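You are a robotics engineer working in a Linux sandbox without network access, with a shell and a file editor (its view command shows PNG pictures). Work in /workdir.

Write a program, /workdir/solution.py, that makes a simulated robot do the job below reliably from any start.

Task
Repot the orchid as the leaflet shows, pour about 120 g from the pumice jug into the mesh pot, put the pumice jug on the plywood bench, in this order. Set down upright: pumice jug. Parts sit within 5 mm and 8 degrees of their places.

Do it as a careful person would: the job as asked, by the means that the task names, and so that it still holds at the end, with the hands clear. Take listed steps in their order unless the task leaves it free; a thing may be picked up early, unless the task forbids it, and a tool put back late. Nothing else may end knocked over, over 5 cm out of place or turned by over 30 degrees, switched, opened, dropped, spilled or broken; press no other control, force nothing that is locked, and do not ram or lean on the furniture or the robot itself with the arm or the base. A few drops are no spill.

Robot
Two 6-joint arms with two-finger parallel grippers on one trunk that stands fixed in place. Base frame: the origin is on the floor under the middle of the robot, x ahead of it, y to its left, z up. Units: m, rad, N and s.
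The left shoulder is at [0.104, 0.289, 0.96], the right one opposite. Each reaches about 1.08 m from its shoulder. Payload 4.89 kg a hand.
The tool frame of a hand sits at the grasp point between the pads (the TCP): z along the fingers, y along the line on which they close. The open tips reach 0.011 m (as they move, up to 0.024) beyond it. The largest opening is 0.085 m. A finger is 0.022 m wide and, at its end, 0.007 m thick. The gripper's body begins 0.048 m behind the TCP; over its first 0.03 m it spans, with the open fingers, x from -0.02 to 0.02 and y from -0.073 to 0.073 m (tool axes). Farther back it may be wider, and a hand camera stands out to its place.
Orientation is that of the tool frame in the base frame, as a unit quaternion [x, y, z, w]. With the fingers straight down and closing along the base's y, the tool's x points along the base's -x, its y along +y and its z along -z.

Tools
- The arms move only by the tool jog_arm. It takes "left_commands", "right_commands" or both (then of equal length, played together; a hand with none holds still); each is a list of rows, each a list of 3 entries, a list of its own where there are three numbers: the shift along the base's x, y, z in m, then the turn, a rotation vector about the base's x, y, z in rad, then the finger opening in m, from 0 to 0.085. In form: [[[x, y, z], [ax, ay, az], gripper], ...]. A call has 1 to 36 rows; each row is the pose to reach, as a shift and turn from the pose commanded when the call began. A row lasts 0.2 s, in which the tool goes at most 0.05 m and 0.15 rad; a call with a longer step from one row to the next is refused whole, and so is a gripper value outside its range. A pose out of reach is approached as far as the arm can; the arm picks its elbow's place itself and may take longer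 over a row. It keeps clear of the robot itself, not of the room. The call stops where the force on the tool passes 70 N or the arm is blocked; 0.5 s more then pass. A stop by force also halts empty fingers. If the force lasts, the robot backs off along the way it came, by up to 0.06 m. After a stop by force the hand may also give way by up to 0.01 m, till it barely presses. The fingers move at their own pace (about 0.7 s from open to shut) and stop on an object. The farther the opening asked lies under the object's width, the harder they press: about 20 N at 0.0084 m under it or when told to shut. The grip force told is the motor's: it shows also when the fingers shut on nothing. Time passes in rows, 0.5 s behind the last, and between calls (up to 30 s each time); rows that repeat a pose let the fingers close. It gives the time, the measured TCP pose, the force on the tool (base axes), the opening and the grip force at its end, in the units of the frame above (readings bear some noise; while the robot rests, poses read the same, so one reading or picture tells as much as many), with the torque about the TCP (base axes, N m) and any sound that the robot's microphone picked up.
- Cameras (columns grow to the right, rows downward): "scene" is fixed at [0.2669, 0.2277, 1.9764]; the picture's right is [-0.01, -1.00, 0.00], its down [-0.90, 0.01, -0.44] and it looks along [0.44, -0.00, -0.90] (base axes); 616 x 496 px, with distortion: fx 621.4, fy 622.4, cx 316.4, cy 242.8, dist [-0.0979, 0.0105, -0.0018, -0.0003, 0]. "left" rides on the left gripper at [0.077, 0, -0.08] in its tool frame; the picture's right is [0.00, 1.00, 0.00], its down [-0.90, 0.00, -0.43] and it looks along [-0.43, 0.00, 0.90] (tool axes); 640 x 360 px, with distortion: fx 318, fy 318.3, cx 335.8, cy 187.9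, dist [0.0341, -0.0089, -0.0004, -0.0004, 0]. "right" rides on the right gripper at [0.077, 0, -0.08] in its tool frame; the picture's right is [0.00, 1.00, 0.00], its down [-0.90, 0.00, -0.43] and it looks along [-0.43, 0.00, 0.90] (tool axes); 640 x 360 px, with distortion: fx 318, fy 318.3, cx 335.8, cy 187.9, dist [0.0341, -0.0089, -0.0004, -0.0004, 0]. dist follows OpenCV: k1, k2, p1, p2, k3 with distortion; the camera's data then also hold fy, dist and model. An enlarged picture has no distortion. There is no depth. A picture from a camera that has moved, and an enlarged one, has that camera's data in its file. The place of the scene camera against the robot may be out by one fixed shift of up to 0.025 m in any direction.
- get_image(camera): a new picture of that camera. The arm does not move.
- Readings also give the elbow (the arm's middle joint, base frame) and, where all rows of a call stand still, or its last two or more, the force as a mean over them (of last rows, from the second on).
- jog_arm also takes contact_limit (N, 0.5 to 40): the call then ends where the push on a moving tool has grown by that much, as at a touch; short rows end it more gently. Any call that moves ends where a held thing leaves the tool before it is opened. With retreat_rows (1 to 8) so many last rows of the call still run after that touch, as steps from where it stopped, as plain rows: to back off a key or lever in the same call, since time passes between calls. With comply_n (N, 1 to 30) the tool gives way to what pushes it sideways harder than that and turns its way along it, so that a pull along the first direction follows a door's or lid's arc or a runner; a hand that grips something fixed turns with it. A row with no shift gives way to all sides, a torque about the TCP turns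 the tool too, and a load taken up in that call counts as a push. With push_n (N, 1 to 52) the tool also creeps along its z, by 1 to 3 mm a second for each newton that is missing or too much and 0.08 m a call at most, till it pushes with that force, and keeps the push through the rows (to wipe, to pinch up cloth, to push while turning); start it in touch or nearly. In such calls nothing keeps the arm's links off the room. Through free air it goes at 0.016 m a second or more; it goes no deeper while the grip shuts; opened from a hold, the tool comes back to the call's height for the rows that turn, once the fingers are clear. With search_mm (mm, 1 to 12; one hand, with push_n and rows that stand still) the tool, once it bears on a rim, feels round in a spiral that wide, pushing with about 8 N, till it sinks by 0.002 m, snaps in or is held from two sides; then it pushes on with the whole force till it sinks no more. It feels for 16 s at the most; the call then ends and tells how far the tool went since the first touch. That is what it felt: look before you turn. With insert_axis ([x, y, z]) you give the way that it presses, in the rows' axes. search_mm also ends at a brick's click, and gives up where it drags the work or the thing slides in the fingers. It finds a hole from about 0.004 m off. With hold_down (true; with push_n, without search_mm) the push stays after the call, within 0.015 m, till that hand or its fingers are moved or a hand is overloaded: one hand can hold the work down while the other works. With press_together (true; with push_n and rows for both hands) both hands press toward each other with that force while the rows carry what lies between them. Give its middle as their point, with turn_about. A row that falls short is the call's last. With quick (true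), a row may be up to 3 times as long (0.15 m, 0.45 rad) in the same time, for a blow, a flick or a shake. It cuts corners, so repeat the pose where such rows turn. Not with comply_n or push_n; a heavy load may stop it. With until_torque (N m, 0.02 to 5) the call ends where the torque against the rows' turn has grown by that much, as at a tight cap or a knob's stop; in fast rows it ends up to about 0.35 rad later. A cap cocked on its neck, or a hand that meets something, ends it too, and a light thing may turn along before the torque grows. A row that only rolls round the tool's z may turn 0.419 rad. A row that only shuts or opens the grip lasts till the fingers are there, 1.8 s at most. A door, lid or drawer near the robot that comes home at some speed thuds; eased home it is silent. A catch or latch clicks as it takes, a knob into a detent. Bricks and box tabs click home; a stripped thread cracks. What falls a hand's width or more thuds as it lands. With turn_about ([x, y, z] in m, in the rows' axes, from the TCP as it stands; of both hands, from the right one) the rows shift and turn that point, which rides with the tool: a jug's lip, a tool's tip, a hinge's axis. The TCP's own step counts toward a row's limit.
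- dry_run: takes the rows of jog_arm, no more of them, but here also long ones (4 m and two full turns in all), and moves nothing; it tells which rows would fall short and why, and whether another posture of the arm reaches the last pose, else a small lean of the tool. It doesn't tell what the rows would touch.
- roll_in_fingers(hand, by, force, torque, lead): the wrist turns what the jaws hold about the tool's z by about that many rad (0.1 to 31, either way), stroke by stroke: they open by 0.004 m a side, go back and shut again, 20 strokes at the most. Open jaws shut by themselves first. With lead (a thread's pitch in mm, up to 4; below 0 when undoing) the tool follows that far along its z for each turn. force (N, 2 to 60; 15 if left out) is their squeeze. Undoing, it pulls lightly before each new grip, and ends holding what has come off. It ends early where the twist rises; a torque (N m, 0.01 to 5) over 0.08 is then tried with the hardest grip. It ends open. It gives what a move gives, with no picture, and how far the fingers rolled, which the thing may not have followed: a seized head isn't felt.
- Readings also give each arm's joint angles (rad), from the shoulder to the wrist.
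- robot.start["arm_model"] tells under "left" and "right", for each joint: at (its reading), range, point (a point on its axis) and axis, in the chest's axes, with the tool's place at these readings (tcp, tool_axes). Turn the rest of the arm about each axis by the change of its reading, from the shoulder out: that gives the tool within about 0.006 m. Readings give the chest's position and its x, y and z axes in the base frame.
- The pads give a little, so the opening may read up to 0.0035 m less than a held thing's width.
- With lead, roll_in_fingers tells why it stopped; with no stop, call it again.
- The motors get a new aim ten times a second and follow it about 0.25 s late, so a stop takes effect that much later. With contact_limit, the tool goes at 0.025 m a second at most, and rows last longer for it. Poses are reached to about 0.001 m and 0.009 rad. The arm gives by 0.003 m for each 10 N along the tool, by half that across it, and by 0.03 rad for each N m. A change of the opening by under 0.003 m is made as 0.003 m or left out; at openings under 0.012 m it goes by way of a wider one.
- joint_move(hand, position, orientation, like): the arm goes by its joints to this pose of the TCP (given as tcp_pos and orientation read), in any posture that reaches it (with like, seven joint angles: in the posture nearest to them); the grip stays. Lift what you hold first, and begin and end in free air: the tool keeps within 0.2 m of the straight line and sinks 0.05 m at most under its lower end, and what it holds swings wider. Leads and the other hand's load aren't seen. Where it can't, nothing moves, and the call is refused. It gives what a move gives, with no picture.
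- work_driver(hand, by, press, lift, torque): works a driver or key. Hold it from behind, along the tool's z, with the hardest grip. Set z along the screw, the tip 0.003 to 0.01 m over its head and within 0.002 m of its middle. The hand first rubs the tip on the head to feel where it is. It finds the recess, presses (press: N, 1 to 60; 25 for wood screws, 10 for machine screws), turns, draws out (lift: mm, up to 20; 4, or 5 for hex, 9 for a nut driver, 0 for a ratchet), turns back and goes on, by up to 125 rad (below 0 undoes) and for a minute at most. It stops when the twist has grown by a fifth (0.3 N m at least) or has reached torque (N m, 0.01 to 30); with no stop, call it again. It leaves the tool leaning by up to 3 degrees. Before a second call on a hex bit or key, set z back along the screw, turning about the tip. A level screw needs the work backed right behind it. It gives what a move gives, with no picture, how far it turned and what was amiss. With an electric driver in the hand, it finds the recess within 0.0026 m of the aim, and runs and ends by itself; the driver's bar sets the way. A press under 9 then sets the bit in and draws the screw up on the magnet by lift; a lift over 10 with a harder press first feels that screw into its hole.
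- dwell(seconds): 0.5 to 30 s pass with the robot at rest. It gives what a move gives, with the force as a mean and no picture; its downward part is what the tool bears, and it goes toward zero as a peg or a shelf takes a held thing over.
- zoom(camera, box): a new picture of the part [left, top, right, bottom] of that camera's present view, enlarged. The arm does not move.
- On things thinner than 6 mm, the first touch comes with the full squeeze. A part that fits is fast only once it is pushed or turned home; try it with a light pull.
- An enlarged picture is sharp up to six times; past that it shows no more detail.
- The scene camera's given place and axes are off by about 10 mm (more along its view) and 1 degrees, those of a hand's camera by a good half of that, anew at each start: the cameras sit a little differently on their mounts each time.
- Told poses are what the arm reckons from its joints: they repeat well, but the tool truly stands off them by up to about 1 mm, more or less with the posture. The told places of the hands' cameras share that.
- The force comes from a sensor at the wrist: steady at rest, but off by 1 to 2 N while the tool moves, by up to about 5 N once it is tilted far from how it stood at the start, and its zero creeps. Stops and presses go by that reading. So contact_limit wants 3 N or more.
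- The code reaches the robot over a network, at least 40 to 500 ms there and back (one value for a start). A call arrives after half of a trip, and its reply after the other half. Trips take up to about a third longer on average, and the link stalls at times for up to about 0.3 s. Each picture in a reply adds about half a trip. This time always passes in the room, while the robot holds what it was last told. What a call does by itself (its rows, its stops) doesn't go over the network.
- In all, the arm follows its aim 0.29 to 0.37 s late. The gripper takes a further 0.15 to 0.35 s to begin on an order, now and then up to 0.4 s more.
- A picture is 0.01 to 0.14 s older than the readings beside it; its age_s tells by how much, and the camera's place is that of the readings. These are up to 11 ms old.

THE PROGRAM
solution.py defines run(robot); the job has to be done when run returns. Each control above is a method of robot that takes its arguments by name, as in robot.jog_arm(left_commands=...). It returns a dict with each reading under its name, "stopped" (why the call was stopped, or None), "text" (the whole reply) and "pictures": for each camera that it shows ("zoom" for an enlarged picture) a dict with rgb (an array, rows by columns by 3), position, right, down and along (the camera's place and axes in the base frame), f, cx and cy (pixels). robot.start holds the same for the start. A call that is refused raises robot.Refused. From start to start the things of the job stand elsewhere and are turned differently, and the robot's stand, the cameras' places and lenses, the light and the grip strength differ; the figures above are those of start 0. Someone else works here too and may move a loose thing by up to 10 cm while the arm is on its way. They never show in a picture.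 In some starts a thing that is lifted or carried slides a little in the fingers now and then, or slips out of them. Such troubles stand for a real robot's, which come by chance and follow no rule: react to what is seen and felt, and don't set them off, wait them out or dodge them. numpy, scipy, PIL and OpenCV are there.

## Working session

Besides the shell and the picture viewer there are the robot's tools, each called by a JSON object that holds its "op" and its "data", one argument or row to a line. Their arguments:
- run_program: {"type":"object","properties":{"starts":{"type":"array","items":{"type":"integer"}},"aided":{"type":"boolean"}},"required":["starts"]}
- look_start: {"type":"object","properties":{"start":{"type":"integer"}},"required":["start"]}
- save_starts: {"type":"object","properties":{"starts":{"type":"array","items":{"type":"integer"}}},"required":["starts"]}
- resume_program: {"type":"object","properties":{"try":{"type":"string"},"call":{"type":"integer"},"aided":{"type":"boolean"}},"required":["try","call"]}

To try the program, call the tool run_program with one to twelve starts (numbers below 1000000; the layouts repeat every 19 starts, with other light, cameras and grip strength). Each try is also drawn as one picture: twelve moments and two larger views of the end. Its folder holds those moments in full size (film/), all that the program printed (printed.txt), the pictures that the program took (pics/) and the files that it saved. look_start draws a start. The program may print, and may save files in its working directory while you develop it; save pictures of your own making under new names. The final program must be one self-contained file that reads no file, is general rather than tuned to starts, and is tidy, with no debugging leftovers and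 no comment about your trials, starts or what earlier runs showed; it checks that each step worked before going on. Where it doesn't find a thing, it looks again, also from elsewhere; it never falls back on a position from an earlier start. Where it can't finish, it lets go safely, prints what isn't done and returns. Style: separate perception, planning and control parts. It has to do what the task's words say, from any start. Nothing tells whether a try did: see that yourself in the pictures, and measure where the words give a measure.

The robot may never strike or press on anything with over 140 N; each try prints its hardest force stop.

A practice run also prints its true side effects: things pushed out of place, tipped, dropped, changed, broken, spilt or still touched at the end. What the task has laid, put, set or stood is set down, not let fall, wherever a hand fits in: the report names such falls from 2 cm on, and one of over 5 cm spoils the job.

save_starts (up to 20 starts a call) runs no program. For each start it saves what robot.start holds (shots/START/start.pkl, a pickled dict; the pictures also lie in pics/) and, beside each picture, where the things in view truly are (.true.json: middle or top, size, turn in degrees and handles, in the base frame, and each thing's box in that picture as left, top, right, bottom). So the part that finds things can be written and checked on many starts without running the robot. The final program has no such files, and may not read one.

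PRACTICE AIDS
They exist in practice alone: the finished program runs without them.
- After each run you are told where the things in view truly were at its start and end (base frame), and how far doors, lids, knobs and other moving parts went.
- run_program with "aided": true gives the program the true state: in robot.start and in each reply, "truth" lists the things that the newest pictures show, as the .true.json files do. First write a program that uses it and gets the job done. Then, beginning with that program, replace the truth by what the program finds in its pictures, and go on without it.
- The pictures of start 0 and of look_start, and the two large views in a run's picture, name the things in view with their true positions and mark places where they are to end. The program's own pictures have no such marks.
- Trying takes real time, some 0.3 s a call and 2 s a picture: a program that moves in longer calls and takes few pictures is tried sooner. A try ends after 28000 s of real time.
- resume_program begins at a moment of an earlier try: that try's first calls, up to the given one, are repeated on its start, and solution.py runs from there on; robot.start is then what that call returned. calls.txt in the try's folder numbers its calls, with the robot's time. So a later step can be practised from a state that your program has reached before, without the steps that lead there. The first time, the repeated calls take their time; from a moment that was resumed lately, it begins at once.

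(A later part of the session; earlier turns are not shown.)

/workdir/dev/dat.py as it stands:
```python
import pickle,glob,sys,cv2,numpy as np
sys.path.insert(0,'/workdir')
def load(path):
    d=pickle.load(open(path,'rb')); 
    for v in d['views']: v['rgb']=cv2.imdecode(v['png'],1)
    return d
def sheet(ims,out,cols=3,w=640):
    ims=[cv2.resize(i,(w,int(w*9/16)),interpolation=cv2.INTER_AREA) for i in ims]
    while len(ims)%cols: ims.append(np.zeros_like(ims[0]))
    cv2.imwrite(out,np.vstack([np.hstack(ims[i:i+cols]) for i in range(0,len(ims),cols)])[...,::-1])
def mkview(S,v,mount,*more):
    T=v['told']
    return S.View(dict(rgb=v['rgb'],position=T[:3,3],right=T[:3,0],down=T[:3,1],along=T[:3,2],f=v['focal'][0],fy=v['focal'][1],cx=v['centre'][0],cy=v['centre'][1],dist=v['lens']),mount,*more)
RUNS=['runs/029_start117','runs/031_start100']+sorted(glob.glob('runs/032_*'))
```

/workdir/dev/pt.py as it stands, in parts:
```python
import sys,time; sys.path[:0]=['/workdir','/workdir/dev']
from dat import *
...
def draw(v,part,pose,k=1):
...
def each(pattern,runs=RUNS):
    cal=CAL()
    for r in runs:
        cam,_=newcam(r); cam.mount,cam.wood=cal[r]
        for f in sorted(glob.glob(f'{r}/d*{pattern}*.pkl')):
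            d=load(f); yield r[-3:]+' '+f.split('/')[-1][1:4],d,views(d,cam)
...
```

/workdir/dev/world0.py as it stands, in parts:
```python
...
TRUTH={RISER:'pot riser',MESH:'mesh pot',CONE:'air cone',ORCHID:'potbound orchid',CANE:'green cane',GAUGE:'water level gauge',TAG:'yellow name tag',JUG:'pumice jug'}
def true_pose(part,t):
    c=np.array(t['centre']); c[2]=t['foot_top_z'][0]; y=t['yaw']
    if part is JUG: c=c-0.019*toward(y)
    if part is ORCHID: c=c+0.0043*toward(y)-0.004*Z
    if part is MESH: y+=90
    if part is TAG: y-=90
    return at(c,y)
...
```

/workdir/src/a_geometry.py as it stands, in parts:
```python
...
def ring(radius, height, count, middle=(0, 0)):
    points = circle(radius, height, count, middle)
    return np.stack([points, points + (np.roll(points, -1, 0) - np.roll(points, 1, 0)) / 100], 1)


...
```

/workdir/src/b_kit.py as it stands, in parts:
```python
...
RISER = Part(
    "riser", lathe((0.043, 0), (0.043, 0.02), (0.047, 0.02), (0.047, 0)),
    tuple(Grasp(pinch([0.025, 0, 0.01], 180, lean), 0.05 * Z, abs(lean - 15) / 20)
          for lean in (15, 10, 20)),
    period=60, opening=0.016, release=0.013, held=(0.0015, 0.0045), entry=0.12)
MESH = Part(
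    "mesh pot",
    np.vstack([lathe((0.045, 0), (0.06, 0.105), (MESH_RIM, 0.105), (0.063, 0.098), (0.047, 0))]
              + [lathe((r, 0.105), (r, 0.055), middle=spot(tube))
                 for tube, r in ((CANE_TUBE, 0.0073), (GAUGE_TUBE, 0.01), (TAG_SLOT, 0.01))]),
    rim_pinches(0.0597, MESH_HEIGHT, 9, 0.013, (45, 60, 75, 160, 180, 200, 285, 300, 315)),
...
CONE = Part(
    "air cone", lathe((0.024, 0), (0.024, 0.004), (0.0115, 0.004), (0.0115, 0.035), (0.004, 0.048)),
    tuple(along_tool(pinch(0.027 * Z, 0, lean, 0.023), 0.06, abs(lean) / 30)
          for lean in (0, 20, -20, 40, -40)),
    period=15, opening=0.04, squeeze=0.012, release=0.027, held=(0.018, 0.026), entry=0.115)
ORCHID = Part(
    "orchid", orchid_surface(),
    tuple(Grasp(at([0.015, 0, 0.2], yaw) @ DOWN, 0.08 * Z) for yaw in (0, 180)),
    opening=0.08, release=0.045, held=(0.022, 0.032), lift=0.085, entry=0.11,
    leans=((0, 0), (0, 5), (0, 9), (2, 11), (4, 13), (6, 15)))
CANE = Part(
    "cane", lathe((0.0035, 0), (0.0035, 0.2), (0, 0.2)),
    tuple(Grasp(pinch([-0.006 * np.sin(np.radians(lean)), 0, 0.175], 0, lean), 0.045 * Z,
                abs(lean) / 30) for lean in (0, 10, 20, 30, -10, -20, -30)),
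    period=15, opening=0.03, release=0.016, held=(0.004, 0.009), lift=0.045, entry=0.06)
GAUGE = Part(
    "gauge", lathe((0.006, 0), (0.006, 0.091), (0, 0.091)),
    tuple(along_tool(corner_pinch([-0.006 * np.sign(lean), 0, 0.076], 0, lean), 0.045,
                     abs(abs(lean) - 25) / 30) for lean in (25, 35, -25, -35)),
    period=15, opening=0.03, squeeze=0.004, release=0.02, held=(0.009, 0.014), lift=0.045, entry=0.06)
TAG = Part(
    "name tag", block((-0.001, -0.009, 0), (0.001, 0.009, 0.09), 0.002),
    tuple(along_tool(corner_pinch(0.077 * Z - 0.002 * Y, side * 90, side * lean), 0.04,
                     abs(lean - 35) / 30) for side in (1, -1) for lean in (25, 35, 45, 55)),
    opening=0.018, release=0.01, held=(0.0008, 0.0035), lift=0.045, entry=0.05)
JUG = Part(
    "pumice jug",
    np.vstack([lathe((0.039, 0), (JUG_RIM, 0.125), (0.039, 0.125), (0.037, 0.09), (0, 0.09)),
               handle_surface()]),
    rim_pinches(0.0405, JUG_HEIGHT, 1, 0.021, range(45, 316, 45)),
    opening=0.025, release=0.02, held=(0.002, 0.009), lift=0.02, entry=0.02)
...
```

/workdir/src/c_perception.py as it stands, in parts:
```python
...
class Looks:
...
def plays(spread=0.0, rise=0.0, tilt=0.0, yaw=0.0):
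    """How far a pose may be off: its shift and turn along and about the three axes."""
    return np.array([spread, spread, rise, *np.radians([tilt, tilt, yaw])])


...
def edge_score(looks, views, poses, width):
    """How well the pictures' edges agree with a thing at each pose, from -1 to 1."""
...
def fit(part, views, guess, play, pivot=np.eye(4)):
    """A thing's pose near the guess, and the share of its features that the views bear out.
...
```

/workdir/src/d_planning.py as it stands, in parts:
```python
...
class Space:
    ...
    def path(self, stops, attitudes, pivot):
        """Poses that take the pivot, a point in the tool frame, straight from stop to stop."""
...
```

View /tmp/a.png

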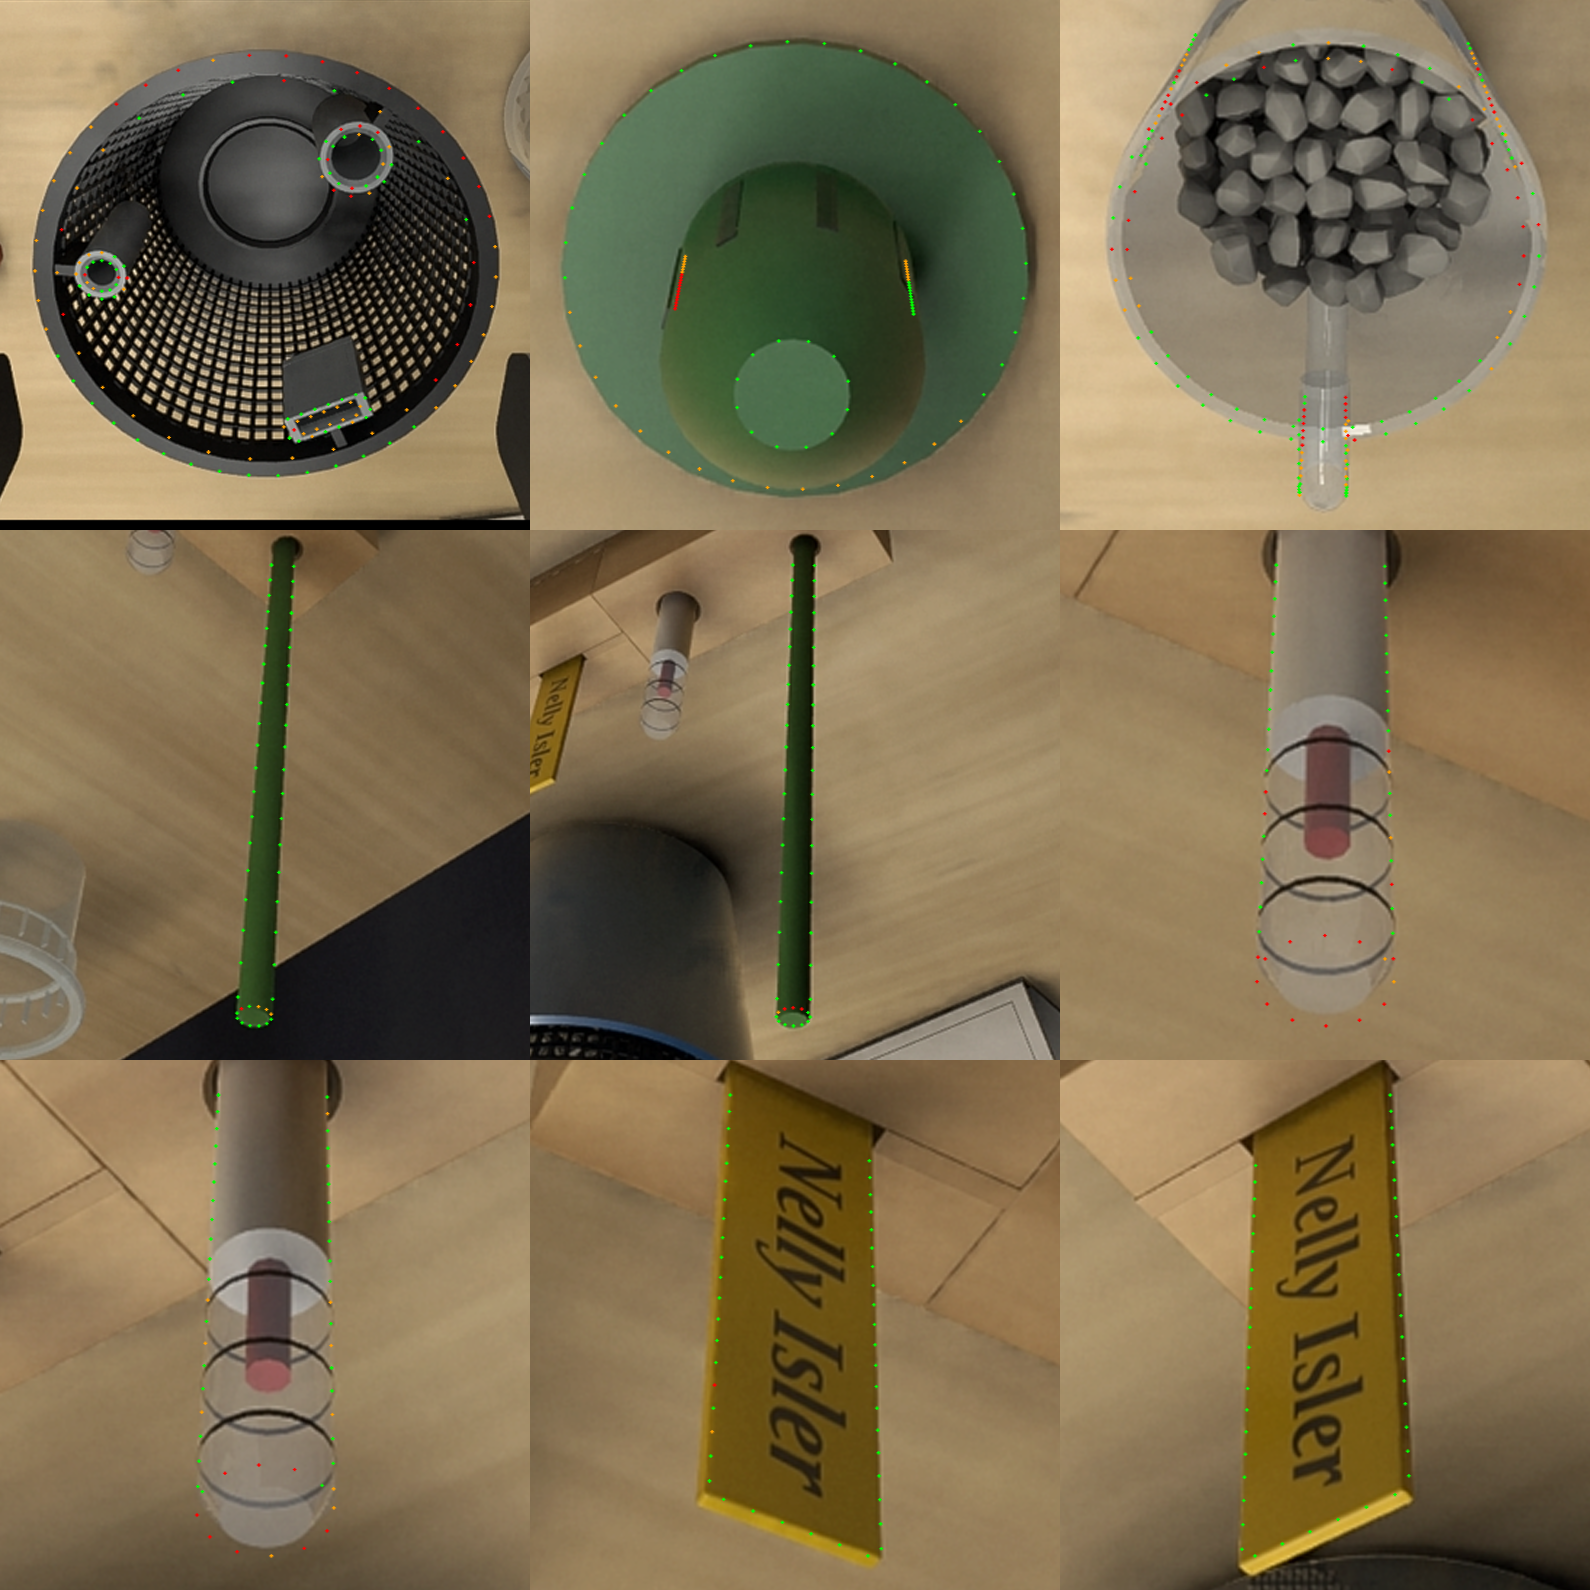

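```bash
cd /workdir; cat > /tmp/s.py <<'E'
import sys; sys.path[:0]=['/workdir','/workdir/dev']
from pt import *
ims=[]
for p in (RISER,MESH,CONE,ORCHID,CANE,GAUGE,TAG,JUG):
  for kind,r in (('lifted','runs/032_start103'),('carried','runs/032_start103'),('carried','runs/032_start110')):
    tag,d,V=list(each(kind+'_'+p.name.replace(' ',''),[r]))[-1]
    ims.append(draw(V[1],p,d['tool']@d['held']))
sheet(ims,'/tmp/a.png',3,600)
zs=np.arange(0.045,0.095,0.0005); S_=0
for tag,d,V in each('look_gauge'):
    t=d['truth'][TRUTH[GAUGE]]; T=true_pose(GAUGE,t)
    if T[2,3]>0.75: continue
    P,su=fit(GAUGE,V,T,plays(0.002,0,1,0))
    S_=S_+np.array([edge_score(Looks((),ring(0.006,z,24)),V,P[None],0.0001)[0] for z in zs])
print(' '.join(f'{z*1000:.1f}:{s:.1f}' for z,s in zip(zs,S_)))
E
python3 /tmp/s.py
```

```text
45.0:1.0 45.5:1.3 46.0:1.5 46.5:1.5 47.0:1.6 47.5:1.4 48.0:1.3 48.5:1.1 49.0:1.1 49.5:1.1 50.0:1.2 50.5:1.2 51.0:1.3 51.5:1.4 52.0:1.4 52.5:1.3 53.0:1.4 53.5:1.4 54.0:1.2 54.5:0.9 55.0:0.6 55.5:0.2 56.0:-0.3 56.5:-0.5 57.0:-0.6 57.5:-0.5 58.0:-0.1 58.5:0.8 59.0:1.8 59.5:2.9 60.0:3.3 60.5:2.5 61.0:1.3 61.5:0.7 62.0:0.6 62.5:0.9 63.0:1.2 63.5:1.6 64.0:2.2 64.5:2.9 65.0:3.5 65.5:4.1 66.0:4.5 66.5:3.9 67.0:2.8 67.5:1.1 68.0:-0.4 68.5:-0.9 69.0:-0.8 69.5:-0.5 70.0:-0.3 70.5:-0.2 71.0:-0.1 71.5:-0.0 72.0:0.1 72.5:0.6 73.0:1.4 73.5:2.5 74.0:3.7 74.5:5.0 75.0:5.8 75.5:5.0 76.0:3.8 76.5:2.3 77.0:0.9 77.5:0.3 78.0:0.1 78.5:-0.2 79.0:-0.5 79.5:-0.7 80.0:-0.6 80.5:-0.4 81.0:-0.0 81.5:0.4 82.0:1.1 82.5:2.3 83.0:3.7 83.5:5.2 84.0:6.5 84.5:6.5 85.0:5.3 85.5:4.1 86.0:2.7 86.5:2.0 87.0:1.7 87.5:1.6 88.0:1.8 88.5:1.6 89.0:1.2 89.5:0.8 90.0:0.2 90.5:-0.5 91.0:-0.8 91.5:-0.8 92.0:-0.7 92.5:-0.4 93.0:-0.2 93.5:0.1 94.0:0.4 94.5:0.4
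```

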